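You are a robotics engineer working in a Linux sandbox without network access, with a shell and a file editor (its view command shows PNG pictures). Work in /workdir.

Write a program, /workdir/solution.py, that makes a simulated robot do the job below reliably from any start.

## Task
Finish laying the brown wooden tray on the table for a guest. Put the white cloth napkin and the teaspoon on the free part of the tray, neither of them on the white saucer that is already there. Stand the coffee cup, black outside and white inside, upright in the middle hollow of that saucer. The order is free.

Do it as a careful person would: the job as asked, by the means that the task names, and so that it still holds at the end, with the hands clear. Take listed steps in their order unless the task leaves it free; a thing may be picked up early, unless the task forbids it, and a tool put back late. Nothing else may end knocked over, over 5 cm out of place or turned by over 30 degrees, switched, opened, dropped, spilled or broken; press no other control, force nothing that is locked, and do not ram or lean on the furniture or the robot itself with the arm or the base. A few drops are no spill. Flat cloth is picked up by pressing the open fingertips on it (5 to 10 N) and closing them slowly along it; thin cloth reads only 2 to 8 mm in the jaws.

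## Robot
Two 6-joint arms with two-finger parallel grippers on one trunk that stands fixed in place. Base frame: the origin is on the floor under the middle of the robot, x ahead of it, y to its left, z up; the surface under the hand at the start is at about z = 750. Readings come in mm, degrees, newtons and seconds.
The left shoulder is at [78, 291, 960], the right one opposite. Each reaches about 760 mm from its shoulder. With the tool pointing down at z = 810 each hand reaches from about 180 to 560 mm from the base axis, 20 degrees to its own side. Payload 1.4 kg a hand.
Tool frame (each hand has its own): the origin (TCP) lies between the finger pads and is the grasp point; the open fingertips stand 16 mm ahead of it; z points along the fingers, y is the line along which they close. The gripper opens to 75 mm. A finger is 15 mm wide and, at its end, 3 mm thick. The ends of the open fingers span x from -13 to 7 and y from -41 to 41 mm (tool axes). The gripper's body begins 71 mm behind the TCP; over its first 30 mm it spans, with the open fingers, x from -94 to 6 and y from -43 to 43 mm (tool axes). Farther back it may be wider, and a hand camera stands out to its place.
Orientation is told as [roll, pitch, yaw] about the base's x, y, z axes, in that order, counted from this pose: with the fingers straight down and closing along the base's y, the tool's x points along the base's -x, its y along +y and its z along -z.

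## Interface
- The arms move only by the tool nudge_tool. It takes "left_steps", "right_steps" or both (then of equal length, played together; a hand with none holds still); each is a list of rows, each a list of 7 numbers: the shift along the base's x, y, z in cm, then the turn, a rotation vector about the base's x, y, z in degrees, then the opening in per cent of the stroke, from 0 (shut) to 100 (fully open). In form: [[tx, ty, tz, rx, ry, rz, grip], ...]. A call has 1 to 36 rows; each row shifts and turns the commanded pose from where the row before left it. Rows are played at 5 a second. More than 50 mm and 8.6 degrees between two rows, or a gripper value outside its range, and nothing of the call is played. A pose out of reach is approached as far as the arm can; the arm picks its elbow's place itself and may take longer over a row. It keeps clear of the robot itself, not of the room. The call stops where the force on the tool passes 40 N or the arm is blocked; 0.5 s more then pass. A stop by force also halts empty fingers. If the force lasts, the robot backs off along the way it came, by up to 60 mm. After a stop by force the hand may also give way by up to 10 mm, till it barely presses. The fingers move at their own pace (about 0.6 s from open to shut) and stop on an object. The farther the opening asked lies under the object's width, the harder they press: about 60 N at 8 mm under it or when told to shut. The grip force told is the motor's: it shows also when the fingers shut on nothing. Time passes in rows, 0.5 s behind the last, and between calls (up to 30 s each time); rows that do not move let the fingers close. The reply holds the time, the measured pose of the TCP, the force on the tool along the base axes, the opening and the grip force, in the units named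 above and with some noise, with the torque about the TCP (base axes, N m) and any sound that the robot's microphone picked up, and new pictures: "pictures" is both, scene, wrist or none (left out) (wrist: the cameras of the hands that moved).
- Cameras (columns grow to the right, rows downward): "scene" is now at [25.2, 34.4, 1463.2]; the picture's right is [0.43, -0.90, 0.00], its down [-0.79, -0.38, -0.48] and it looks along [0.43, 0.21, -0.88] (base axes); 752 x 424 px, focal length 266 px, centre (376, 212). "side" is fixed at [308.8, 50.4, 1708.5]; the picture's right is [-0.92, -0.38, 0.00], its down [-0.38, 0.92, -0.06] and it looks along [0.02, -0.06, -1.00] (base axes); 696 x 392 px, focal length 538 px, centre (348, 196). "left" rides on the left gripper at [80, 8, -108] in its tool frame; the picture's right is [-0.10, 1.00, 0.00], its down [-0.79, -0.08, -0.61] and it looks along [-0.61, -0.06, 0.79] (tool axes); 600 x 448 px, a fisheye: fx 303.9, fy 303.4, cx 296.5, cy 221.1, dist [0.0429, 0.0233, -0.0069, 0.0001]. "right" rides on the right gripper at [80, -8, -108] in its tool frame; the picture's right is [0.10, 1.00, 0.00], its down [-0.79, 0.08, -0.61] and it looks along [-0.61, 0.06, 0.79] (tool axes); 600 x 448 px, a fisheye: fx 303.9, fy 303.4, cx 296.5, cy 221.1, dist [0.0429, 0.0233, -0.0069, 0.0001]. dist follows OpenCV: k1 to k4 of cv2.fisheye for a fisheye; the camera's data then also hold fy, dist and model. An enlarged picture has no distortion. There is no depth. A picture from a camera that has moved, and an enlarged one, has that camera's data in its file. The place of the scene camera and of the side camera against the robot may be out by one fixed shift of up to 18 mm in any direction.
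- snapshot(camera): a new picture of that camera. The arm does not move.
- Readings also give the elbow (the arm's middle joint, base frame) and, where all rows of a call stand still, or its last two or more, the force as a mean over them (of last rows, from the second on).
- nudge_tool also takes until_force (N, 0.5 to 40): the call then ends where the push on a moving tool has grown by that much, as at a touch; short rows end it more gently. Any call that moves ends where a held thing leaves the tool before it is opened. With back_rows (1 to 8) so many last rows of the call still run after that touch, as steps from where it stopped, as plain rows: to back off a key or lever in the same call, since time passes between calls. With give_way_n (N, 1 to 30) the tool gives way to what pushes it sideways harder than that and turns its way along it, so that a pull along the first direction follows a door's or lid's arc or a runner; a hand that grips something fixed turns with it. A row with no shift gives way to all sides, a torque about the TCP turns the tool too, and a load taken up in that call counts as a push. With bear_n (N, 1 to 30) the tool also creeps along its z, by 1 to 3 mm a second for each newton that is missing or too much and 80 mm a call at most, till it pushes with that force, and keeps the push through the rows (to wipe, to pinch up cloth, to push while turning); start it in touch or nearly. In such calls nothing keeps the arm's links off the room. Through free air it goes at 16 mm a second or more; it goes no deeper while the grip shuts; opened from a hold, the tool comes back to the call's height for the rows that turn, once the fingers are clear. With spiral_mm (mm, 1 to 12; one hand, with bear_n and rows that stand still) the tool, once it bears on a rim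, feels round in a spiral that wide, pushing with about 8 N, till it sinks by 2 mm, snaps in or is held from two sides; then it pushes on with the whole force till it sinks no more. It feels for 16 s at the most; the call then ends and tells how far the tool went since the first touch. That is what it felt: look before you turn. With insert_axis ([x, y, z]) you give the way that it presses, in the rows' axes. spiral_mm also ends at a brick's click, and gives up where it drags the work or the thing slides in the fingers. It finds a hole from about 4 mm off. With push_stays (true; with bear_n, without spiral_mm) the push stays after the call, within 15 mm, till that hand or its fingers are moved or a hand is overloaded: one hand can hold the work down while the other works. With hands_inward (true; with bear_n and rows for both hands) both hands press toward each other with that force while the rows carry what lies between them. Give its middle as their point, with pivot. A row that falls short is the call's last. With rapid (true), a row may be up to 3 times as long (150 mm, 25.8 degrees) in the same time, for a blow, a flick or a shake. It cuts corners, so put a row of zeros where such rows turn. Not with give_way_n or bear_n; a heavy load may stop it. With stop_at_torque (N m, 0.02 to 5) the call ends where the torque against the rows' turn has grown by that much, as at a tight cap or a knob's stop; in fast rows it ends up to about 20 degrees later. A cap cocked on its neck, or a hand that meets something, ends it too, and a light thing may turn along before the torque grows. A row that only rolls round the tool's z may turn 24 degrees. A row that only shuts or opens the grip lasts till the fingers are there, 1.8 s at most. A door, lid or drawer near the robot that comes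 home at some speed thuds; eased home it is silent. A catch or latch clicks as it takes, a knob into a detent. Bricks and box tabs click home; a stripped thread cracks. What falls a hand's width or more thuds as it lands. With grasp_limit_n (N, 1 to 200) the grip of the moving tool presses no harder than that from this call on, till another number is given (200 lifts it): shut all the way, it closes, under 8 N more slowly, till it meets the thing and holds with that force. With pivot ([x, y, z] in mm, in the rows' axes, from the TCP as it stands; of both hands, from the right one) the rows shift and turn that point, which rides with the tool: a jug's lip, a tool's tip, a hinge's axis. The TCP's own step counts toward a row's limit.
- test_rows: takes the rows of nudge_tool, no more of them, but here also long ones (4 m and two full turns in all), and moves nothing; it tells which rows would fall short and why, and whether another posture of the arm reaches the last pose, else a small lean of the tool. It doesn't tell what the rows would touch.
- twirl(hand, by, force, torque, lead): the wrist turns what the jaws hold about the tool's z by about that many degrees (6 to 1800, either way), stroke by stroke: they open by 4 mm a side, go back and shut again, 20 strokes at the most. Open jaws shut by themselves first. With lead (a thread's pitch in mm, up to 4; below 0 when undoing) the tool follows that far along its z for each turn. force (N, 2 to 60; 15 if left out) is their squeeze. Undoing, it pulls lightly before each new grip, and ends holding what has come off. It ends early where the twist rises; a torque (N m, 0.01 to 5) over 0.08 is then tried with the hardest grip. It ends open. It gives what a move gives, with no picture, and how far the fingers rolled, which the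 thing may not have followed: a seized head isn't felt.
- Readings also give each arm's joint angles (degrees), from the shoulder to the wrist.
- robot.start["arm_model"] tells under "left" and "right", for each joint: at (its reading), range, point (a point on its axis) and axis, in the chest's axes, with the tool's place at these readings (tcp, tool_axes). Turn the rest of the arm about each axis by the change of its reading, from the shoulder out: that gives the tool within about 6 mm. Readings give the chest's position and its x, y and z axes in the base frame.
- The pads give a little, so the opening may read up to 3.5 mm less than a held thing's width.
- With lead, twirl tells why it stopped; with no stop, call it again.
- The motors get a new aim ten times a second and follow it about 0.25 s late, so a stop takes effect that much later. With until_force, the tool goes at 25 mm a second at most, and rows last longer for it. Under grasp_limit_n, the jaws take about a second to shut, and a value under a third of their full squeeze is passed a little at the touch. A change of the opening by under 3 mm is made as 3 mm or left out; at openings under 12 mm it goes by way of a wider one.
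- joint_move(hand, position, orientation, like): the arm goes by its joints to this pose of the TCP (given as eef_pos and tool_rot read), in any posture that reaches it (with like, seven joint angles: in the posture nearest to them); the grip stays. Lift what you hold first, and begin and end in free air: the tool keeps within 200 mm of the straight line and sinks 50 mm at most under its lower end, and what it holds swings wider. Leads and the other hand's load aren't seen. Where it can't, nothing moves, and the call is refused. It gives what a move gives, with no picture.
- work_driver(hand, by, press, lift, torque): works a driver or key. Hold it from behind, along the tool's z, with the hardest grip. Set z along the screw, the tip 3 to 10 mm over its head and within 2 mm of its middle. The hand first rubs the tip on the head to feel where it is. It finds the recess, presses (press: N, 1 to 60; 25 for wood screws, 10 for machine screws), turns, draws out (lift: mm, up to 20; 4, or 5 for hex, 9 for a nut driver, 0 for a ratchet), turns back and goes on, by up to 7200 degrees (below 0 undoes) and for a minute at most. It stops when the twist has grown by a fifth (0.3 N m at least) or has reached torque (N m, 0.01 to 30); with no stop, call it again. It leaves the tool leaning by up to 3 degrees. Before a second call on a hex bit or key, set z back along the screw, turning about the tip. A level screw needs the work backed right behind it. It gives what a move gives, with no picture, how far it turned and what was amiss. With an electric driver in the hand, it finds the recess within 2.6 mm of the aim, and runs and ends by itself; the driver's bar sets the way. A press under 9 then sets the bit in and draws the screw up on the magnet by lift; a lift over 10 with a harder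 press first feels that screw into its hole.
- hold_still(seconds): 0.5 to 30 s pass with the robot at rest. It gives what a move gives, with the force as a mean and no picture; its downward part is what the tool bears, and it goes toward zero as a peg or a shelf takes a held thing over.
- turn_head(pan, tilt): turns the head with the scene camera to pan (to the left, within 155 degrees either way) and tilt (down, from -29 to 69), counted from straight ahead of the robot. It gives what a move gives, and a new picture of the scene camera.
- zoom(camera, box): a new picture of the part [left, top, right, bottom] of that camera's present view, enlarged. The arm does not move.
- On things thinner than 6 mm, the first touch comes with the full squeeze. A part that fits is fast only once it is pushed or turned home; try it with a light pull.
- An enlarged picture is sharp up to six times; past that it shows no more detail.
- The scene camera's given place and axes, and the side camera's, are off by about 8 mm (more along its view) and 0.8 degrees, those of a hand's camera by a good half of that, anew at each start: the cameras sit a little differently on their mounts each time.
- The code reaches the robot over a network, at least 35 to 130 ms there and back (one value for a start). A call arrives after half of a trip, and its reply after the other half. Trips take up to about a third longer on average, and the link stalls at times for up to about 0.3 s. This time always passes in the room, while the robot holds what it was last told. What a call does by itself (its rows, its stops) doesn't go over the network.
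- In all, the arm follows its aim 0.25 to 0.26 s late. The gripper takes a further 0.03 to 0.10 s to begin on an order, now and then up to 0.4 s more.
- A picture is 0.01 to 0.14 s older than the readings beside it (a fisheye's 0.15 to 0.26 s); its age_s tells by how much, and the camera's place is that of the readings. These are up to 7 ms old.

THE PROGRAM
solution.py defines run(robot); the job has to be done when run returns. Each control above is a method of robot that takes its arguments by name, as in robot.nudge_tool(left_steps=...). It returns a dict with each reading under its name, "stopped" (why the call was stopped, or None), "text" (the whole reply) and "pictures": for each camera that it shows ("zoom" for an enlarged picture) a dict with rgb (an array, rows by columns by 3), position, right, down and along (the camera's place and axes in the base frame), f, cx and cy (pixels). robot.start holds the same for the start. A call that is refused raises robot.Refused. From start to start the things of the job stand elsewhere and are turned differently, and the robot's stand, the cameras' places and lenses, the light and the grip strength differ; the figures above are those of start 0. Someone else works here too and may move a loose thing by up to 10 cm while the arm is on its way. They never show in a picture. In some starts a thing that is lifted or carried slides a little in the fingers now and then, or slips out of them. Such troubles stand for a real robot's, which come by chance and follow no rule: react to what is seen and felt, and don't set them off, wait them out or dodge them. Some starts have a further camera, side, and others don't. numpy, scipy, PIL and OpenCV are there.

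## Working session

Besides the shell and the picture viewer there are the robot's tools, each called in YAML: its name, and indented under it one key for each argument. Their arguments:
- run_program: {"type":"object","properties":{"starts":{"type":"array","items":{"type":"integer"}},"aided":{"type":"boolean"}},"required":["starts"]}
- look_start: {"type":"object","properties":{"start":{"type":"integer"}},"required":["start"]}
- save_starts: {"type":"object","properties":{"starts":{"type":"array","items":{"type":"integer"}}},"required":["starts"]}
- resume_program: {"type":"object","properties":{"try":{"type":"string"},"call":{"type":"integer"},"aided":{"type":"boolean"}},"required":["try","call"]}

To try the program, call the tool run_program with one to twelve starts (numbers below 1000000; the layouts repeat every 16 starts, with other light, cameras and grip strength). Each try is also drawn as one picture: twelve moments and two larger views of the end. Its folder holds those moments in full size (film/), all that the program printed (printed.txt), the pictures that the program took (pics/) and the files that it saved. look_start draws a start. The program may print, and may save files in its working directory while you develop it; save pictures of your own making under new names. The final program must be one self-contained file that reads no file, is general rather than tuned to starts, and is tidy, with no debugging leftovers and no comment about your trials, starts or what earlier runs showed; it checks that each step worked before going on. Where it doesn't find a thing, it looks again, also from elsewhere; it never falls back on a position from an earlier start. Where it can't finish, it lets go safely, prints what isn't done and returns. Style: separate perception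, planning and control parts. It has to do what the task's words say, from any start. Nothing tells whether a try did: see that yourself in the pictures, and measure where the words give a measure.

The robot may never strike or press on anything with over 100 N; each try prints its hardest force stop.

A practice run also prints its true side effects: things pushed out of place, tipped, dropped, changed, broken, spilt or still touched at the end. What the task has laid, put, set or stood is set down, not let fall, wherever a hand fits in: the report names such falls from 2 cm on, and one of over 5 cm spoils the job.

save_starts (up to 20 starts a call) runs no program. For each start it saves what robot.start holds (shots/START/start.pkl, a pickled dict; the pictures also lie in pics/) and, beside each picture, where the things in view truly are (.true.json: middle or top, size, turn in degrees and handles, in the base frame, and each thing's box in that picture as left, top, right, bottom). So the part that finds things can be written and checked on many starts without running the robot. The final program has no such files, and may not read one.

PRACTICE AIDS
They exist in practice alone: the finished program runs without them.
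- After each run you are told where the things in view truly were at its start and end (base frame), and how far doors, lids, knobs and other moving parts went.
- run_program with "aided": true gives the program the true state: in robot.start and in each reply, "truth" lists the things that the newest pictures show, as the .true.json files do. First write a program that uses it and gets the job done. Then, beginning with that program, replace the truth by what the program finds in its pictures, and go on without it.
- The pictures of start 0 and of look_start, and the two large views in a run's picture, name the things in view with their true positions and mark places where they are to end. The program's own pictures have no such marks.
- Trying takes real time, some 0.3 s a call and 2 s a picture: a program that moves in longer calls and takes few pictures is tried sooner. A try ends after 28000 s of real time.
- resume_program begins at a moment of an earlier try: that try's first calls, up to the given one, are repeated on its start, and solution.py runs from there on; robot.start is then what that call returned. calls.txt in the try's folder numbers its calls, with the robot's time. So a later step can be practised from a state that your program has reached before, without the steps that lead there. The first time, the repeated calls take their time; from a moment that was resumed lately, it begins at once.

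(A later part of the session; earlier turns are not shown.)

```bash
cd /workdir && wc -l src/*.py && cat dev/build.sh
```

```text
  239 src/1_geometry.py
  584 src/2_perception.py
  318 src/3_planning.py
  410 src/4_control.py
 1551 total
cd /workdir; cat src/[0-9]*.py > solution.py; [ "$1" = final ] || cat dev/wrap.py >> solution.py; python3 -m py_compile solution.py && wc -l solution.py
```

```bash
cd /workdir && cat src/4_control.py
```

```text
# ======================================================================================
# Control
# ======================================================================================

CRUISE = 880.0              # the TCP's least height on the way between jobs
TRIES = 6                   # for each thing
HELD_GAP = (1.2, 14)        # between the fingers when they hold one of the things
RELEASE_GAP = {"napkin": STROKE, "spoon": 22.0, "cup": 42.0}


class Trouble(Exception):
    """A step didn't work. The hand withdraws, and the table is surveyed again."""


class Slip(Trouble):
    """The robot felt the held thing leave the fingers."""


class Arm:
    """One arm. It rests off its command, so each move starts from where it is read to be."""

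    def __init__(self, robot, hand):
        self.robot, self.hand = robot, hand
        self.reading = robot.start
        self.kinematics = Kinematics(robot.start, hand)
        self.command = self.read_pose       # follows the steps that are sent
        self.opening = STROKE
        self.picture = View(robot.start["pictures"][hand])
        self.mount = find_mount(self.picture, self.read_pose, self.gap)

    def read(self, name):
        return np.array(self.reading[f"{self.hand}_{name}"])

    @property
    def read_pose(self):
        rotation = Rotation.from_euler("xyz", self.read("tool_rot"), degrees=True).as_matrix()
        return Pose(self.read("eef_pos"), rotation @ FINGERS_DOWN)

    @property
    def pose(self):
        return self.kinematics.corrected(self.read_pose)

    @property
    def gap(self):
        return float(self.read("finger_gap"))

    @property
    def angles(self):
        return self.read("joint angles")[self.kinematics.joints]

    @property
    def lead(self):
        """How far the command has run ahead of the reading since the mark: a shift and a spin."""
        return np.concatenate(self.read_pose.step_to(self.command))

    def mark(self):
        self.command = self.read_pose

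    @property
    def parts(self):
        return [self.pose.place(part) for part in gripper_parts(self.gap)]

    @property
    def camera(self):
        """The hand's camera, as long as the arm rests where it took its last picture."""
        error = np.concatenate(self.picture.pose.step_to(self.pose @ self.mount))
        return Camera(self.robot, self.hand, self.picture, error)

    def send(self, steps, openings=None, **options):
        """Play steps, each a shift and a spin, with these openings."""
        openings = [self.opening] * len(steps) if openings is None else openings
        rows = [[float(value) for value in (*step[:3] / 10, *step[3:], 100 * opening / STROKE)]
                for step, opening in zip(steps, openings)]
        self.opening = openings[-1]
        for first in range(0, len(rows), 36):
            self.reading = self.robot.nudge_tool(**{f"{self.hand}_steps": rows[first:first + 36]},
                                                 **options)
            if reason := self.reading["stopped"]:
                raise (Slip if "left the tool" in reason else Trouble)(reason)
            if "out of reach" in self.reading["text"]:
                self.kinematics.narrow()
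                raise Trouble("the hand's way leads out of its reach")
        for step in steps:
            self.command = self.command.moved(step[:3], step[3:])

    def grip(self, openings, **options):
        self.send(np.zeros((len(openings), 6)), list(openings), **options)

    def follow(self, waypoints, stride):
        """Lead the tool through the waypoints, at most a stride a row, and let it come to rest."""
        poses = [self.pose]
        for waypoint in waypoints:
            poses += poses[-1].line_to(waypoint, stride, min(8, 2 + stride / 5))
        steps = [np.concatenate(a.step_to(b)) for a, b in zip(poses, poses[1:])]
        self.send(steps + [np.zeros(6)])

    def reach(self, pose, near=2.0, stride=15):
        """Go to the pose, and push on against friction and sagging till the hand is near it."""
        def miss():
            shift, spin = self.pose.step_to(pose)
            return np.hypot(length(shift), 1.5 * length(spin))

        idle = 0
        for attempt in range(8):
            before = miss()
            if before < near:
                return
            self.follow([pose], stride)
            idle += miss() if attempt and miss() > 0.75 * before else 0
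            if idle > 45:
                raise Trouble("the hand doesn't get to its aim")

    def travel(self, pose):
        """Rise clear of the things, and go to the pose along the joints' own way."""
        kinematics = self.kinematics
        if self.pose.pos[2] < CRUISE - 15:
            above = self.pose.at_height(CRUISE + 10)
            self.follow([kinematics.within_reach(above, self.angles)], 20)
        first, last = self.angles, kinematics.solve(kinematics.within_reach(pose, None))
        if last is None:
            raise Trouble("the hand's aim is out of its reach")
        count = int(np.ceil(max(abs(last - first) / [3, 4, 5, 6, 7, 7]))) + 1
        floor, way = min(CRUISE, pose.pos[2]), []
        for angles in np.linspace(first, last, count)[1:]:
            step = kinematics.forward(angles)[0]
            way.append(kinematics.within_reach(step.at_height(max(floor, step.pos[2])), angles))
        self.follow(way, 40)

    def descend(self, pose, beyond=0.0):
        """Come down on the pose and up to so far beyond it; tells whether the hand met something.

        The joints stick at first, so a short halt counts only after they have begun to slide.
        """
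        pressed, sliding = 0, False
        while (height := self.pose.pos[2] - pose.pos[2]) > 1 - beyond:
            step = min(np.clip(height / 2, 5, 14), height + beyond)
            self.follow([pose.raised(height - step)], max(2.5, step / 3))
            short = self.pose.pos[2] - pose.pos[2] - (height - step)
            sliding = sliding or short < step / 3
            pressed = pressed + short if short > step / 2 else 0
            if pressed > (7 if beyond and sliding and height < 10 else 24):
                return True
        return False

    def park(self):
        """Go out of the head's sight, by the robot's own way if need be."""
        side = np.sign(self.kinematics.base[1])
        rest = from_above([310, 460 * side, 1000], 30 * side, 10)
        try:
            if length(self.pose.pos - rest.pos) > 60:
                self.travel(rest)
        except Trouble:
            self.reading = self.robot.joint_move(hand=self.hand, position=rest.pos.tolist(),
                                                 orientation=[0, -10, 30 * int(side)])

    def look(self):
        """A view from the hand's camera, without the gripper itself."""
        self.grip([self.opening] * 2, pictures="wrist")
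        self.picture = View(self.reading["pictures"][self.hand])
        return self.camera.view.without(self.parts[:3], 6)

    def believe(self, pose):
        """Take this as the tool's true pose, unless it is further off than the arm ever is."""
        shift, spin = self.read_pose.step_to(pose)
        plausible = length(shift) < 50 and length(spin) < 10
        if plausible:
            self.kinematics.shift = shift
            self.kinematics.twist = self.read_pose.axes.T @ pose.axes
        return plausible

    def locate(self, scout, solids=()):
        """Find the hand's true pose from what its camera sees; tells whether that worked."""
        camera = scout.place_camera(self.look().without(solids, 8), self.pose.pos)
        return camera is not None and self.believe(camera @ self.mount.inverse())


class Transfer:
    """Carries out one plan: approach, take, carry, put."""

    def __init__(self, arms, scout, plan):
        self.scout, self.plan = scout, plan
        self.arm, self.watcher = sorted(arms, key=lambda arm: arm.hand != plan.hand)
        self.name = plan.thing.shape.name
        self.grasp = plan.grasp
        self.held = plan.grasp.inverse() @ plan.thing.pose      # the thing in the tool's axes
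        self.lifted = False

    def run(self):
        try:
            self.approach()
            self.take()
            self.carry()
            if self.name == "cup" and self.scout.scene["saucer"].distance(self.plan.goal.pos) < 0:
                self.seat_cup()
            else:
                self.put_down()
        except Trouble:
            if self.arm.opening < self.plan.opening / 2:
                self.give_up()
            raise

    @property
    def load(self):
        """The held thing, as far as its place in the fingers is known."""
        return Thing(self.plan.thing.shape, self.arm.pose @ self.held)

    def check_hold(self):
        if not HELD_GAP[0] < self.arm.gap < HELD_GAP[1]:
            raise Trouble(f"it isn't in the fingers ({self.arm.gap:.1f} mm between them)")

    def approach(self):
        """Hover just over the thing, and aim at it as the hand's own camera now sees it."""
        arm, thing = self.arm, self.plan.thing
        arm.opening = self.plan.opening
        arm.travel(self.grasp.raised(HOVER))
        located = arm.locate(self.scout)
        arm.reach(self.grasp.raised(46 if thing.shape is CUP else 36), near=4)
        view = self.scout.bare(arm.look(), 3, {"cup"} - {self.name})
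        reach = 15 if located else 36
        if thing.shape is CUP:
            seen = find_cup([view], thing, reach, 6)
        else:
            seen = settle(view, thing, reach, 12)
        if seen.score > (LIKELY + 0.1 if thing.shape.exact else LIKELY):
            if length(seen.pos - thing.pos) > (12 if located else 45):
                raise Trouble("it has been moved")
            if thing.shape is CUP:
                standing = Pose([*seen.pos[:2], thing.pos[2]], thing.pose.axes)
                arm.believe(standing @ seen.pose.inverse() @ arm.pose)
                seen = replace(seen, pose=standing)
            self.grasp = seen.pose @ thing.pose.inverse() @ self.grasp
        elif not self.scout.doubted(thing):
            self.scout.doubts.append(thing)
            raise Trouble("the hand doesn't see it where the head did")
        arm.reach(self.grasp.at_height(arm.pose.pos[2] - 6))

    def take(self):
        arm, opening = self.arm, self.plan.opening
        if self.name == "spoon":
            if not arm.descend(self.grasp, 12) or arm.pose.pos[2] > self.grasp.pos[2] + 16:
                raise Trouble("the fingertips don't find the surface beside it")
        elif arm.descend(self.grasp.raised(8 if self.name == "napkin" else 0)):
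            raise Trouble("the fingers meet something on the way down")
        arm.mark()
        if self.name == "napkin":
            with suppress(Slip):    # the fold gives way between the fingers as it forms
                arm.grip([opening] * 3 + list(np.linspace(opening, 0, 20)), bear_n=7)
        else:
            arm.grip(np.arange(opening, 13, -6))
        arm.grip([0, 0])
        self.check_hold()

    def carry(self):
        """Lift the thing and take it along the route, leg by leg, checking the hold.

        The fingers close further when the cup has slid down to their thin tips.
        """
        arm, route = self.arm, self.plan.route
        self.lifted, first_gap = True, arm.gap
        arm.reach(self.grasp.at_height(route[0].pos[2]), near=5, stride=8)
        for leg in np.array_split(route[1:-1], 1 + len(route) // 11):
            self.check_hold()
            if self.name == "cup" and arm.gap < first_gap - 1.6:
                raise Trouble("it has slid in the fingers")
            arm.follow(leg, 15)
        arm.reach(route[-1], near=5, stride=8)
        self.check_hold()

    def let_go(self, opening):
        """Open slowly and rise. The next survey first looks for the thing here."""
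        arm = self.arm
        self.scout.scene[self.name] = self.load
        arm.grip([*np.arange(arm.gap + 3, opening - 3, 4.5), opening, opening])
        arm.follow([arm.pose.raised(50)], 8)

    def give_up(self):
        """Open the fingers; a lifted thing first goes back to where it was taken from."""
        arm, route = self.arm, self.plan.route
        with suppress(Trouble):
            if self.lifted and arm.gap > HELD_GAP[0]:
                nearest = np.argmin([length(pose.pos - arm.pose.pos) for pose in route])
                arm.follow([arm.pose.at_height(route[nearest].pos[2])] + route[nearest::-1], 12)
                arm.descend(self.grasp, 16)
        self.let_go(self.plan.opening)

    def put_down(self):
        """Lower the thing till its place bears it."""
        arm, release = self.arm, self.plan.release
        arm.locate(self.scout, [arm.pose.place(HANGING_CLOTH) if self.name == "napkin"
                                else self.load.body])
        arm.reach(release.at_height(arm.pose.pos[2] - 6), near=3)
        if not arm.descend(release.raised(2), 18):
            raise Trouble("nothing bears it")
        self.check_hold()
        self.let_go(RELEASE_GAP[self.name])

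    def seat_cup(self):
        """Steer the cup into the hollow while the head and the other hand's camera watch it."""
        arm, watcher = self.arm, self.watcher
        solids = arm.parts + arm.kinematics.solids(arm.angles)
        watched = self.plan.goal.pos + 45 * UP
        watcher.travel(lookout(watcher.kinematics, watcher.mount, watched, solids))
        watcher.locate(self.scout, solids + [self.load.body])
        standing, drift = False, np.zeros(3)
        for _ in range(12):
            seat = self.sight_cup()
            release, (shift, spin) = seat @ self.held.inverse(), self.load.pose.step_to(seat)
            aside, height, tilt = length(shift[:2]), -shift[2], length(spin)
            if standing and aside < 3.5 and height < 2.5:
                break
            if aside < (3.5 if standing else 2) and tilt < 2 and height < 9:
                self.hand_over(release.moved(-drift))
                standing = True
                continue
            if standing:
                drift[:2] -= np.clip(shift[:2], -3, 3)
                arm.reach(arm.pose.raised(8), near=3, stride=4)
                standing = False
            arm.reach(release.raised(12 if height > 20 else 6), near=1.5, stride=5)
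        if not standing:
            self.hand_over(release.moved(-drift))
        self.let_go(RELEASE_GAP["cup"])

    def sight_cup(self):
        """Measure how the cup sits in the fingers; gives the pose it should have in the hollow."""
        arm = self.arm
        self.check_hold()
        solids = arm.parts + arm.kinematics.solids(arm.angles) + self.watcher.parts[:2]
        cup, saucer = self.scout.track_cup(self.load, self.watcher.camera, solids)
        if saucer.score < LIKELY - 0.1:
            raise Trouble("the saucer isn't where it was")
        if cup.score > LIKELY:
            self.held = arm.pose.inverse() @ cup.pose
        return Pose(saucer.pos + HOLLOW * UP, turn(self.load.pose.yaw * UP))

    def hand_over(self, release):
        """Lower the cup and pass its weight to the saucer, so that the arm won't spring."""
        arm = self.arm
        step = np.concatenate(arm.pose.step_to(release)) - arm.lead
        arm.send([step / 12] * 12 + [np.zeros(6)])


class Job:
    """Surveys the table, lays the next thing, and goes on till the survey shows all in place."""

    def __init__(self, robot):
        self.robot = robot
        self.arms = [Arm(robot, hand) for hand in ("left", "right")]
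        self.park()
        self.scout = Scout(robot, self.look_from_hands)

    def park(self):
        for arm in sorted(self.arms, key=lambda arm: arm.pose.pos[2]):
            arm.park()

    def look_from_hands(self):
        views = []
        for arm in self.arms:
            side = np.sign(arm.kinematics.base[1])
            for place, yaw in (([430, 230 * side, 970], 0), ([280, 90 * side, 970], -35 * side)):
                arm.travel(from_above(place, yaw, 10))
                views.append(arm.look())
            arm.park()
        return views

    def next_plan(self, tries):
        scout = self.scout
        arms = {arm.hand: arm.kinematics for arm in self.arms}
        for name in ORDER:
            known = {name, "tray", "saucer"} <= scout.scene.keys()
            if known and tries[name] < TRIES and not is_laid(scout.scene, name):
                if plan := make_plan(scout.scene, name, scout.ground, arms, scout.head.view):
                    return plan
        return None

    def work(self):
        tries = dict.fromkeys(ORDER, 0)
        while plan := self.next_plan(tries):
            name = plan.thing.shape.name
            tries[name] += 1
            try:
                Transfer(self.arms, self.scout, plan).run()
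            except (Trouble, self.robot.Refused) as trouble:
                print(f"The {name}: {trouble}. Looking again.")
            self.park()
            self.scout.survey()

    def report(self):
        scene, first = self.scout.scene, self.scout.first_scene
        faults = []
        for name in Scout.SHAPES:
            if name not in scene:
                faults.append(f"the {name} can't be found")
            elif name in ORDER:
                if not is_laid(scene, name):
                    faults.append(f"the {name} isn't in its place")
            elif name in first and length(scene[name].pos - first[name].pos) > 50:
                faults.append(f"the {name} no longer stands where it stood")
        print(f"Not done: {'; '.join(faults)}." if faults else "The tray is laid.")


def run(robot):
    try:
        job = Job(robot)
        job.work()
        job.report()
    except (Trouble, robot.Refused) as trouble:
        print(f"Not done: the tray isn't fully laid, because an arm was stopped ({trouble}).")
```

```bash
cd /workdir && cat src/2_perception.py
```

```text
# ======================================================================================
# Perception
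# ======================================================================================

AREA = np.array([[130.0, -470.0], [870.0, 470.0]])      # the part of the table that is searched
CELL = 2.5                  # size of a cell in its plan view
FAINT = 0.12                # a step in tone that just counts as an edge
SURE, LIKELY = 0.62, 0.45   # scores that end a search, and that are still believed


def sample(image, pixels):
    pixels = np.asarray(pixels, np.float32)
    return cv2.remap(image, pixels[..., 0], pixels[..., 1], cv2.INTER_LINEAR,
                     borderMode=cv2.BORDER_REPLICATE)


def smooth(image, blur):
    return cv2.GaussianBlur(image, (0, 0), blur)


def slopes(image, blur):
    """The image's gradient, squashed so that any clear edge has the length 1."""
    slope = np.dstack(np.gradient(smooth(image, blur))[::-1]) * 2.5 * blur
    return (slope / np.hypot(length(slope, axis=2, keepdims=True), FAINT)).astype(np.float32)


class View:
    """A picture with its camera. Its tones are logarithms, so the exposure doesn't matter."""

    def __init__(self, picture):
        axes = np.column_stack([picture["right"], picture["down"], picture["along"]])
        self.pose = Pose(picture["position"], Rotation.from_matrix(axes).as_matrix())
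        self.focal = np.array([picture["f"], picture.get("fy", picture["f"])], float)
        self.centre = np.array([picture["cx"], picture["cy"]], float) - 0.5
        self.fisheye = picture["dist"] if picture.get("model") == "fisheye" else None
        red, green, blue = cv2.split(np.log(np.asarray(picture["rgb"], np.float32) + 10))
        self.tones = {"grey": green, "red": red - green, "pale": blue - red,
                      "white": 1.5 * blue - red}
        self.clear = np.pad(np.ones(np.subtract(red.shape, 6), np.uint8), 3)

    def seen_from(self, pose):
        view = copy.copy(self)
        view.pose = pose
        return view

    def without(self, solids, margin):
        """The same view with the pixels round these convex solids left out."""
        view = copy.copy(self)
        view.clear = self.clear.copy()
        for points in solids:
            hull = cv2.convexHull(np.int32(np.clip(self.project(points), -5000, 5000)))
            cv2.fillConvexPoly(view.clear, hull, 0)
            cv2.polylines(view.clear, [hull], True, 0, 2 * margin + 1)
        return view

    def project(self, points):
        local = (points - self.pose.pos) @ self.pose.axes
        if self.fisheye is None:
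            return self.centre + self.focal * local[..., :2] / np.maximum(local[..., 2:], 1e-3)
        aside = length(local[..., :2], axis=-1, keepdims=True) + 1e-9
        angle = np.arctan2(aside, local[..., 2:])
        bent = angle * np.polyval([*self.fisheye[::-1], 1], np.minimum(angle, 1.5) ** 2)
        return self.centre + self.focal * local[..., :2] * bent / aside

    def scale(self, points):
        """Pixels to the mm at these points."""
        rays = points - self.pose.pos
        depth = rays @ self.pose.axes[:, 2] if self.fisheye is None else length(rays, axis=-1)
        return self.focal[0] / np.maximum(depth, 1)

    def shows(self, pixels):
        return sample(self.clear, pixels) > 0

    def silhouette(self, outline, bead):
        """Where the outer side of a rounded edge shows, with its outward normals."""
        pixels = self.project(outline)
        normals = outward(pixels)
        width = bead * self.scale(outline)[..., None]
        if self.fisheye is None:
            slant = ((pixels - self.centre) / self.focal * normals).sum(-1, keepdims=True)
            width = width * np.hypot(1, slant)
        return pixels + width * normals, normals


# ---- Outlines of known shapes ----------------------------------------------------------

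def settle(view, thing, reach, swing=0.0):
    """The thing slid and turned on its support to where the picture shows its edge best."""
    shape = thing.shape
    for blur in (2.5, 1.2, 0.7) if shape.exact else (2.5,):
        slope = slopes(view.tones[shape.tone], max(1.0, blur * view.scale(thing.pos)))
        shifts = lattice(span(reach, blur), span(reach, blur), [0])
        twist = np.degrees(blur / shape.radius)
        trials = []
        for yaw in span(swing if shape.period else 0, twist):
            turned = thing.moved(spin=yaw * UP)
            pixels, normals = view.silhouette(turned.outline + shifts[:, None], shape.bead)
            seen = view.shows(pixels)
            support = -((sample(slope, pixels) * normals).sum(-1) * seen).sum(1)
            scores = support / np.maximum(seen.sum(1), 0.4 * len(shape.outline))
            trials.append(replace(turned.moved(shifts[scores.argmax()]), score=scores.max()))
        thing = max(trials, key=lambda trial: trial.score)
        reach, swing = blur, twist
    return thing


def trace(view, thing, reach):
    """The edge pixels nearest to the thing's outline, their normals, and which are usable."""
    pixels, normals = view.silhouette(thing.outline, thing.shape.bead)
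    offsets = span(np.ceil(reach * view.scale(thing.pos)) + 3, 0.5)
    across = pixels[:, None] + normals[:, None] * offsets[:, None]
    along = (normals[:, ::-1] * [-1, 1])[:, None]
    tone = view.tones[thing.shape.tone]
    profile = np.mean([sample(tone, across + side * along) for side in (-1.5, 0, 1.5)], axis=0)
    fall = -5 * ndimage.gaussian_filter1d(profile, 2.0, axis=1, order=1)
    peak = (fall * np.exp(-0.6 * (offsets / offsets[-1]) ** 2)).argmax(1).clip(1, len(offsets) - 2)
    before, top, after = (fall[np.arange(len(peak)), peak + k] for k in (-1, 0, 1))
    between = np.clip(0.5 * (before - after) / np.minimum(before - 2 * top + after, -1e-6), -1, 1)
    edge = pixels + normals * (offsets[peak] + 0.5 * between)[:, None]
    return edge, normals, (top > FAINT / 2) & view.shows(edge[None])[0]


def tamed(errors, scale):
    """Errors with the large ones shrunk, for a least-squares fit that ignores outliers."""
    return np.sign(errors) * scale * np.sqrt(np.log1p((errors / scale) ** 2))


def fit_edges(arrange, spread, reaches=(6, 3, 1.5)):
    """Fit the values for which arrange(values), pairs of view and thing, match the pictures.

    The spread tells how far from zero each value is expected. Also gives the share of the
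    visible edge that fits.
    """
    def misses(values):
        parts = []
        for (view, thing), (edge, normals, usable) in zip(arrange(values), traces):
            pixels, _ = view.silhouette(thing.outline, thing.shape.bead)
            parts.append((((pixels - edge) * normals).sum(1) / view.scale(thing.outline))[usable])
        return np.concatenate(parts)

    values = np.zeros(len(spread))
    for reach in reaches:
        traces = [trace(view, thing, reach) for view, thing in arrange(values)]
        values = least_squares(lambda x: np.r_[tamed(misses(x), reach / 4), x / spread], values).x
    visible = sum(max(view.shows(view.project(thing.outline)[None]).sum(), 0.4 * len(thing.outline))
                  for view, thing in arrange(values))
    return values, (abs(misses(values)) < 0.8).sum() / visible


def measure_cup(views, cup, rise, lean):
    """The cup fitted to its rim; its height may change by about rise and its tilt by lean."""
    def placed(values):
        tipped = cup.pose.moved(spin=[*values[3:], 0], about=cup.outline.mean(0))
        return replace(cup, pose=tipped.moved(values[:3]))

    values, share = fit_edges(lambda values: [(view, placed(values)) for view in views],
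                              [10, 10, rise, lean, lean])
    return replace(placed(values), score=share)


def find_cup(views, guess, reach, rise):
    """The cup within reach of a guess, however it leans."""
    middle = guess.outline.mean(0)
    found = []
    for lean in ([0, 0, 0], [8, 0, 0], [-8, 0, 0], [0, 8, 0], [0, -8, 0]):
        cup = replace(guess, pose=guess.pose.moved(spin=lean, about=middle))
        weights, pull = np.diag([1e-3, 1e-3, rise ** -2.0]), np.zeros(3)
        for view in views:
            seen = settle(view, cup, reach)
            ray = seen.outline.mean(0) - view.pose.pos
            across = (np.eye(3) - np.outer(ray, ray) / (ray @ ray)) * (seen.score > 0.3)
            weights, pull = weights + across, pull + across @ (seen.pos - cup.pos)
        found.append(measure_cup(views, cup.moved(np.linalg.solve(weights, pull)), rise, 6))
        if found[-1].score > 0.75:
            break
    return max(found, key=lambda cup: cup.score)


def find_handle(view, cup):
    """The cup turned so that its x axis points at the dark handle."""
    view = view.without([cup.pose.place(BOWL)], 2)
    yaws = np.arange(0, 360, 4)
    pixels = view.project(np.array([cup.moved(spin=yaw * UP).pose.place(HANDLE) for yaw in yaws]))
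    seen = view.shows(pixels)
    dark = sample(smooth(view.tones["pale"] - view.tones["grey"], 1.5), pixels)
    beside = np.maximum(np.roll(dark, 5, axis=0), np.roll(dark, -5, axis=0))
    evidence = (np.clip(dark - beside, 0, 0.6) * seen).sum(1)
    yaw = yaws[evidence.argmax()]
    if evidence.max() < 0.4:
        yaw = bearing(view.pose.pos - cup.pos) - cup.pose.yaw
    return cup.moved(spin=yaw * UP)


# ---- Searching the whole table ---------------------------------------------------------

def table_points(cell, z):
    x, y = np.meshgrid(*(np.arange(low, high, cell) for low, high in AREA.T))
    return np.dstack([x, y, np.full_like(x, z)])


def plan_view(views, tone, cell, z, treat=lambda image, seen: image):
    """One picture of a level plane from above, each part from the view that shows it best."""
    points = table_points(cell, z)
    whole, best = None, np.zeros(points.shape[:2])
    for view in views:
        pixels = view.project(points)
        seen = view.shows(pixels)
        if not seen.any():
            continue
        scale = view.scale(points)
        blur = max(0.3, 0.4 * cell * np.median(scale[seen]) - 0.2)
        part = treat(sample(smooth(view.tones[tone], blur), pixels), seen)
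        merit = np.minimum(cv2.distanceTransform(np.uint8(seen), cv2.DIST_L2, 3), 10) * scale
        whole = np.zeros_like(part) if whole is None else whole
        whole[merit > best] = part[merit > best]
        best = np.maximum(best, merit)
    return whole, best > 0


def scan(views, shape):
    """The three likeliest places of a shape on the table."""
    z = TABLE + shape.outline[:, 2].mean()
    slope, _ = plan_view(views, shape.tone, CELL, z, lambda image, seen: slopes(image, 1.0))
    rows, columns = slope.shape[:2]
    size = [fft.next_fast_len(n + int(shape.radius / CELL)) for n in (rows, columns)]
    spectrum = fft.fft2(slope[..., 0] + 1j * slope[..., 1], size)
    spots, inward = shape.outline[:, :2] @ [1, 1j] / CELL, -outward(shape.outline) @ [1, 1j]
    scores, yaws = np.zeros((2, rows, columns))
    for yaw in np.arange(0, shape.period or 1, np.degrees(5 / shape.radius)):
        twist = np.exp(1j * np.radians(yaw))
        pattern = np.zeros(size, np.complex64)
        cells = np.round(spots * twist)
        np.add.at(pattern, (cells.imag.astype(int), cells.real.astype(int)), inward * twist)
        match = fft.ifft2(spectrum * fft.fft2(pattern).conj()).real[:rows, :columns] / len(spots)
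        yaws[match > scores] = yaw
        scores = np.maximum(scores, match)
    points, found = table_points(CELL, TABLE), []
    for _ in range(3):
        at = np.unravel_index(scores.argmax(), scores.shape)
        found.append(Thing(shape, Pose(points[at], turn(yaws[at] * UP)), scores[at]))
        scores[length(points - points[at], axis=2) < 30] = 0
    return found


def find_cloths(views):
    """Up to three white patches of about a folded napkin's size, the likeliest first."""
    pale, seen = plan_view(views, "pale", CELL, TABLE + 5)
    slope, pale = slopes(pale, 1.0), smooth(pale, 0.7)
    disc = cv2.getStructuringElement(cv2.MORPH_ELLIPSE, (7, 7))
    found = []
    for level in np.linspace(*np.percentile(pale[seen], [5, 99.5]), 24):
        white = cv2.morphologyEx(np.uint8(seen & (pale > level)), cv2.MORPH_OPEN, disc)
        for contour in cv2.findContours(white, cv2.RETR_LIST, cv2.CHAIN_APPROX_NONE)[0]:
            area = -cv2.contourArea(contour, oriented=True)
            if area * CELL ** 2 < 2500:
                continue
            _, sides, yaw = cv2.minAreaRect(contour)
            misfit = np.hypot(max(sides) * CELL - NAPKIN_SIDE - 5,
                              (min(sides) * CELL - NAPKIN_SIDE + 5) / 1.5)
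            solid = area / cv2.contourArea(cv2.convexHull(contour))
            edge = spaced(contour[:, 0].astype(float), 80)
            sharp = -(sample(slope, edge[None])[0] * outward(edge)).sum(1).mean()
            outline = AREA[0] + CELL * (edge + 0.5 * outward(edge))
            pose = Pose([*outline.mean(0), TABLE], turn(yaw * UP))
            own = pose.inverse().place(np.insert(outline, 2, TABLE + 5, axis=1))
            found.append(Thing(cloth_shape(own), pose, sharp * solid / (1 + (misfit / 80) ** 2)))
    best = []
    for cloth in sorted(found, key=lambda cloth: -cloth.score):
        if all(length(cloth.pos - other.pos) > 40 for other in best):
            best.append(cloth)
    return best[:3]


# ---- Where a hand truly is -------------------------------------------------------------

def find_mount(view, tool, opening):
    """The hand camera's pose in the tool's axes, corrected by where it sees the fingertips."""
    mount = tool.inverse() @ view.pose
    view = view.seen_from(mount)
    corners = np.array([[-31, 0, -20], [-5.1, 0, TIP], [5.9, 0, TIP], [5.9, 3.5, TIP],
                        [6.7, 6.8, -8], [7.8, 13, -28]]) + [0, opening / 2, 0]
    starts = np.vstack([np.linspace(a, b, count + 2)[1:-1]
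                        for a, b, count in zip(corners, corners[1:], (12, 5, 2, 10, 8))])
    ways = np.repeat(np.diff(corners, axis=0), (12, 5, 2, 10, 8), axis=0) / 100
    points = np.vstack([starts, starts * [1, -1, 1]])
    along = view.project(points + np.vstack([ways, ways * [-1, 1, -1]])) - view.project(points)
    normals = along[:, ::-1] * [1, -1] / length(along, axis=1, keepdims=True)
    slope = slopes(view.tones["grey"] - 0.5 * view.tones["pale"], 1.5)
    shifts = lattice(span(14, 1), span(14, 1), span(18, 1.5))
    scores = (sample(slope, view.project(points - shifts[:, None])) * normals).sum(-1).mean(1)
    return mount.moved(shifts[scores.argmax()]) if scores.max() > LIKELY else mount


def grain(image, seen, cell=1):
    """The wood's pattern with brightness and contrast evened out."""
    weight = np.float32(seen)

    def mean(values, blur):
        return smooth(values * weight, blur / cell) / np.maximum(smooth(weight, blur / cell), 1e-3)

    detail = mean(image, max(0.9, 0.6 * cell)) - mean(image, 4)
    return weight * detail / np.sqrt(mean(detail ** 2, 5) + 0.006 ** 2)


def drifts(view, points, errors, pivot):
    """How far what the view puts at these points of the table moves with each pose error."""
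    spins = Rotation.from_rotvec(errors[:, 3:], degrees=True).as_matrix()
    eyes = pivot + spins @ (view.pose.pos - pivot) + errors[:, :3]
    rays = np.einsum("kij,nj->kni", spins, points - view.pose.pos)
    hits = eyes[:, None] + rays * (TABLE - eyes[:, None, 2:]) / np.minimum(rays[..., 2:], -1)
    return (hits - points)[..., :2]


class GrainMap:
    """The table's grain as the head sees it: a map on which a hand's camera is placed."""

    def __init__(self, views):
        fine, self.seen = plan_view(views, "grey", 1, TABLE, grain)
        self.maps = {1: fine, 2: smooth(fine, 1)[::2, ::2]}

    def locate(self, view, pivot, hint):
        """The camera's true pose, from a search or a hint; None if too little grain agrees."""
        best, most = None, 25
        for pose in (self.search(view, pivot), hint):
            for reach in (8, 4, 3):
                if pose is not None:
                    pose, agreeing, count = self.refine(view.seen_from(pose), pivot, reach)
            if pose is not None and agreeing > max(most, 0.15 * count):
                best, most = pose, agreeing
        return best

    def patches(self, view, cell, half, reach):
        """Middles of small patches of the view, and how well each fits the map if shifted."""
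        points = table_points(cell, TABLE)
        rays, pixels = points - view.pose.pos, view.project(points)
        fine_enough = (rays ** 2).sum(-1) < -4 * view.focal[0] * rays[..., 2]
        seen = view.shows(pixels) & fine_enough & (rays @ view.pose.axes[:, 2] > 0)
        pattern = grain(sample(view.tones["grey"], pixels), seen, cell)
        known = np.pad(self.maps[cell], reach)
        side = 2 * half + 1
        cover = cv2.blur(np.float32(seen & self.seen[::cell, ::cell]), (side, side))
        corners = half * np.argwhere(cover[half:-half:half, half:-half:half] > 0.85)
        fits = [cv2.matchTemplate(known[y:y + side + 2 * reach, x:x + side + 2 * reach],
                                  pattern[y:y + side, x:x + side], cv2.TM_CCORR) / side ** 2
                for y, x in corners]
        return points[tuple((corners + half).T)], np.array(fits)

    def search(self, view, pivot):
        """The best of many random errors of height and turn, each tried at all level shifts."""
        cell, reach, slide = 2, 30, 16
        points, fits = self.patches(view, cell, 10, reach)
        if len(points) < 8:
            return None
        side = 2 * slide + 1
        fits = np.pad(np.maximum(fits, 0) ** 2, [(0, 0), (side, side), (side, side)])
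        windows = np.lib.stride_tricks.sliding_window_view(fits, (side, side), axis=(1, 2))
        random = np.random.default_rng(0)
        leaders = np.zeros((1, 6))
        for count, width in ((1200, 1), (30, 0.35), (30, 0.15)):
            noise = random.normal(size=(len(leaders), count, 6)) * [0, 0, 8, 3.5, 3.5, 3.5]
            noise[:, 0] = 0
            errors = (leaders[:, None] + width * noise).reshape(-1, 6)
            cells = np.round(drifts(view, points, errors, pivot) / cell) + reach + slide + 1
            cells = cells.astype(int).clip(0, windows.shape[1] - 1)
            totals = np.array([windows[np.arange(len(points)), y, x].mean(0)
                               for x, y in cells.transpose(0, 2, 1)])
            ranking = np.argsort(-totals.max((1, 2)))[:10]
            leaders = errors[ranking]
        y, x = np.subtract(np.unravel_index(totals[ranking[0]].argmax(), (side, side)), slide)
        return view.pose.moved([cell * x, cell * y, leaders[0, 2]], leaders[0, 3:], pivot)

    def refine(self, view, pivot, reach):
        """A better pose from the patches' own best shifts, how many agree, and of how many."""
        points, fits = self.patches(view, 1, 12, reach)
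        usable, shifts, weights = [], [], []
        for index, fit in enumerate(fits):
            y, x = np.unravel_index(fit[1:-1, 1:-1].argmax(), (2 * reach - 1,) * 2)
            peak = fit[y:y + 3, x:x + 3].astype(float)
            skew = (peak[0, 2] + peak[2, 0] - peak[0, 0] - peak[2, 2]) / 4
            bends, ways = np.linalg.eigh([[peak[1] @ [-1, 2, -1], skew],
                                          [skew, peak[:, 1] @ [-1, 2, -1]]])
            if peak[1, 1] > 0.3 and bends[1] > 0:
                rise = np.array([peak[1, 2] - peak[1, 0], peak[2, 1] - peak[0, 1]]) / 2
                between = np.clip(ways @ (rise @ ways / np.maximum(bends, 0.02)), -1, 1)
                usable.append(index)
                shifts.append(between + [x + 1 - reach, y + 1 - reach])
                weights.append(peak[1, 1] * (ways * np.sqrt(np.maximum(bends, 1e-3) / 0.15)).T)
        if len(usable) < 8:
            return None, 0, len(points)
        shifts, weights = np.array(shifts), np.array(weights)

        def misses(error):
            moved = drifts(view, points[usable], error[None], pivot)[0]
            return np.einsum("nij,nj->ni", weights, moved - shifts)

        error = least_squares(lambda x: np.r_[tamed(misses(x).ravel(), reach / 10), x / 50],
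                              np.zeros(6)).x
        agreeing = (length(misses(error), axis=1) < 0.5).sum()
        return view.pose.moved(error[:3], error[3:], pivot), agreeing, len(points)


# ---- Keeping track of the table --------------------------------------------------------

class Camera:
    """A camera at rest that takes close-ups. The error is that of its given pose."""

    def __init__(self, robot, name, whole, error):
        self.robot, self.name, self.whole, self.error = robot, name, whole, error

    def corrected(self, view):
        return view.seen_from(view.pose.moved(self.error[:3], self.error[3:]))

    @property
    def view(self):
        return self.corrected(self.whole)

    def look_at(self, point, radius):
        pixels = self.view.project(circle(radius, 0, 16) + point)
        size = np.array(self.whole.clear.shape[::-1])
        low = np.clip(pixels.min(0), 0, size - 24)
        high = np.clip(pixels.max(0), low + 24, size)
        reply = self.robot.zoom(camera=self.name, box=[int(value) for value in (*low, *high)])
        return self.corrected(View(reply["pictures"]["zoom"]))


class Head(Camera):
    """The head camera. It is turned to the table once and then only zooms."""

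    def __init__(self, robot):
        whole = View(robot.turn_head(pan=0, tilt=58)["pictures"]["scene"])
        super().__init__(robot, "scene", whole, np.zeros(6))

    def look_over(self, tiles):
        """The whole area, and close-ups of it in so many tiles each way."""
        middle = np.append(AREA.mean(0) - [20, 0], TABLE)
        offsets = np.linspace(-1, 1, 2 * tiles + 1)[1::2]
        spots = middle + lattice(300 * offsets, 380 * offsets, [0])
        return [self.look_at(middle, 400)] + [self.look_at(spot, 420 / tiles) for spot in spots]

    def calibrate(self, views, things):
        """Correct the camera's height and lean, so that known things show in their true shapes."""
        def arrange(values):
            error, moves = values[:3], values[3:].reshape(-1, 3)
            placed = [thing.moved([x, y, 0], yaw * UP) for thing, (x, y, yaw) in zip(things, moves)]
            return [(view.seen_from(view.pose.moved(error[0] * UP, [*error[1:], 0])), thing)
                    for view in views for thing in placed]

        values, _ = fit_edges(arrange, [10, 1, 1] + [40, 40, 3] * len(things), (8, 4, 2))
        self.error[2:5] += values[:3]


def best_view(views, thing):
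    return max(views, key=lambda view: view.shows(view.project(thing.outline)[None]).mean() ** 4
               * view.scale(thing.pos))


class Scout:
    """Finds the things and keeps the scene: each found thing under its name."""

    SHAPES = {"tray": TRAY, "saucer": SAUCER, "cup": CUP, "spoon": SPOON, "napkin": None}

    def __init__(self, robot, look_from_hands):
        self.head = Head(robot)
        self.looks = [partial(self.head.look_over, tiles) for tiles in (2, 3)] + [look_from_hands]
        self.scene = {}
        self.doubts = []        # things that the head found where a hand then saw none
        views = self.head.look_over(2)
        marks = []
        for shape in (TRAY, SAUCER, CUP):
            guess = self.stood(scan(views, shape)[0])
            marks.append(settle(best_view(views, guess), guess, 8, 3))
        if marks := [mark for mark in marks if mark.score > LIKELY]:
            self.head.calibrate(views, marks)
        views = [self.head.corrected(view) for view in views]
        self.survey([views])
        self.first_scene = dict(self.scene)
        self.grain = GrainMap([self.bare(view, 4) for view in views])
        self.ground = [thing.body[thing.body[:, 2] < TABLE + 6] for thing in self.scene.values()]

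    def bare(self, view, margin, names=("saucer", "cup", "spoon", "napkin")):
        """The view without these things."""
        return view.without([self.scene[name].body for name in names if name in self.scene], margin)

    def stood(self, thing):
        """The thing upright on whatever lies under its middle."""
        tray, saucer = self.scene.get("tray"), self.scene.get("saucer")
        on_tray = tray and thing.shape is not TRAY and tray.distance(thing.pos) < 0
        level = TABLE + TRAY_FLOOR if on_tray or thing.shape is SAUCER else TABLE
        if thing.shape in (CUP, SPOON) and saucer and saucer.distance(thing.pos) < -25:
            level = saucer.pos[2] + HOLLOW
        return replace(thing, pose=Pose([*thing.pos[:2], level], turn(thing.pose.yaw * UP)))

    def doubted(self, thing):
        return any(other.shape.name == thing.shape.name and length(other.pos - thing.pos) < 10
                   for other in self.doubts)

    def survey(self, taken=()):
        """Find all things anew. Those of the looks that are already taken may be given."""
        taken = list(taken)
        earlier, self.scene = self.scene, {}
        for name, shape in self.SHAPES.items():
            found = []
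            for things, enough in self.searches(shape, earlier.get(name), taken):
                for thing in things:
                    found.append(thing)
                    if self.merit(thing) > SURE:
                        break
                if any(self.merit(thing) > enough for thing in found):
                    break
            if found := [thing for thing in found if thing.score > LIKELY]:
                self.scene[name] = max(found, key=self.merit)
        cup, saucer = self.scene.get("cup"), earlier.get("saucer")
        if cup and saucer and saucer.distance(cup.pos) < CUP_WALL:
            # A cup that stands on the saucer's edge tips it up, so that it isn't recognised.
            self.scene.setdefault("saucer", replace(saucer, score=0))

    def searches(self, shape, last, taken):
        """Ever more thorough searches: each gives its finds, and the merit that will do."""
        if last:
            yield [self.inspect(last)], SURE
            around = [self.head.look_at(last.pos, 190)]
            yield map(self.inspect, self.guesses(around, shape)), SURE
        for stage, look in enumerate(self.looks):
            if stage == len(taken):
                taken.append(look())
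            views = taken[stage] if look is self.looks[-1] else None
            guesses = self.guesses(taken[stage], shape)
            yield (self.inspect(guess, views) for guess in guesses), LIKELY

    def merit(self, thing):
        return thing.score * (0.75 if self.doubted(thing) else 1)

    def guesses(self, views, shape):
        if shape:
            return scan(views, shape)
        return find_cloths([self.bare(view, 2, ("saucer", "cup", "spoon")) for view in views])

    def inspect(self, guess, views=None):
        """Measure the thing near a guess, in one of the views or else in a close-up."""
        guess = self.stood(guess)
        shape = guess.shape
        view = best_view(views, guess) if views else self.head.look_at(
            guess.outline.mean(0), shape.radius + 45)
        if not shape.exact:
            cloths = self.guesses([view], None)
            near = [cloth for cloth in cloths if length(cloth.pos - guess.pos) < 60]
            return self.stood(near[0]) if near else replace(guess, score=0)
        if shape is CUP:
            return find_handle(view, find_cup([view], guess, 24, 0.5))
        return settle(view, guess, 15, 6)

    def place_camera(self, view, pivot):
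        """A hand camera's true pose, or None: by the grain, helped by tray and saucer."""
        marks = [(self.bare(view, 6, covers), self.scene[name]) for name, covers in
                 (("tray", ("saucer", "cup", "napkin")), ("saucer", ("cup",)))]

        def arrange(error):
            pose = view.pose.moved(error[:3], error[3:], pivot)
            return [(part.seen_from(pose), mark) for part, mark in marks]

        error, share = fit_edges(arrange, [8, 8, 5, 3, 3, 3], (16, 8, 4, 2))
        hint = view.pose.moved(error[:3], error[3:], pivot)
        by_grain = self.grain.locate(self.bare(view, 8), pivot, hint)
        return by_grain or (hint if share > 0.75 else None)

    def track_cup(self, guess, watcher, solids):
        """A held cup and the saucer under it, as the head and a second camera see them."""
        saucer = self.scene["saucer"]
        middle = (guess.outline.mean(0) + saucer.outline.mean(0)) / 2
        first, second = (camera.look_at(middle, 115).without(solids, 6)
                         for camera in (self.head, watcher))
        saucer = settle(first.without([guess.body], 4), saucer, 8)
        mark = settle(second.without([guess.body], 4), saucer, 20)
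        views = [first]
        if mark.score > SURE:
            views.append(second.seen_from(second.pose.moved(saucer.pos - mark.pos)))
        found = []
        for slide in (0, 0.7 * CUP_SLIDE):
            found.append(find_cup(views, guess.moved(-slide * UP), 30, 5))
            if found[-1].score > SURE:
                break
        return max(found, key=lambda cup: cup.score), saucer
```

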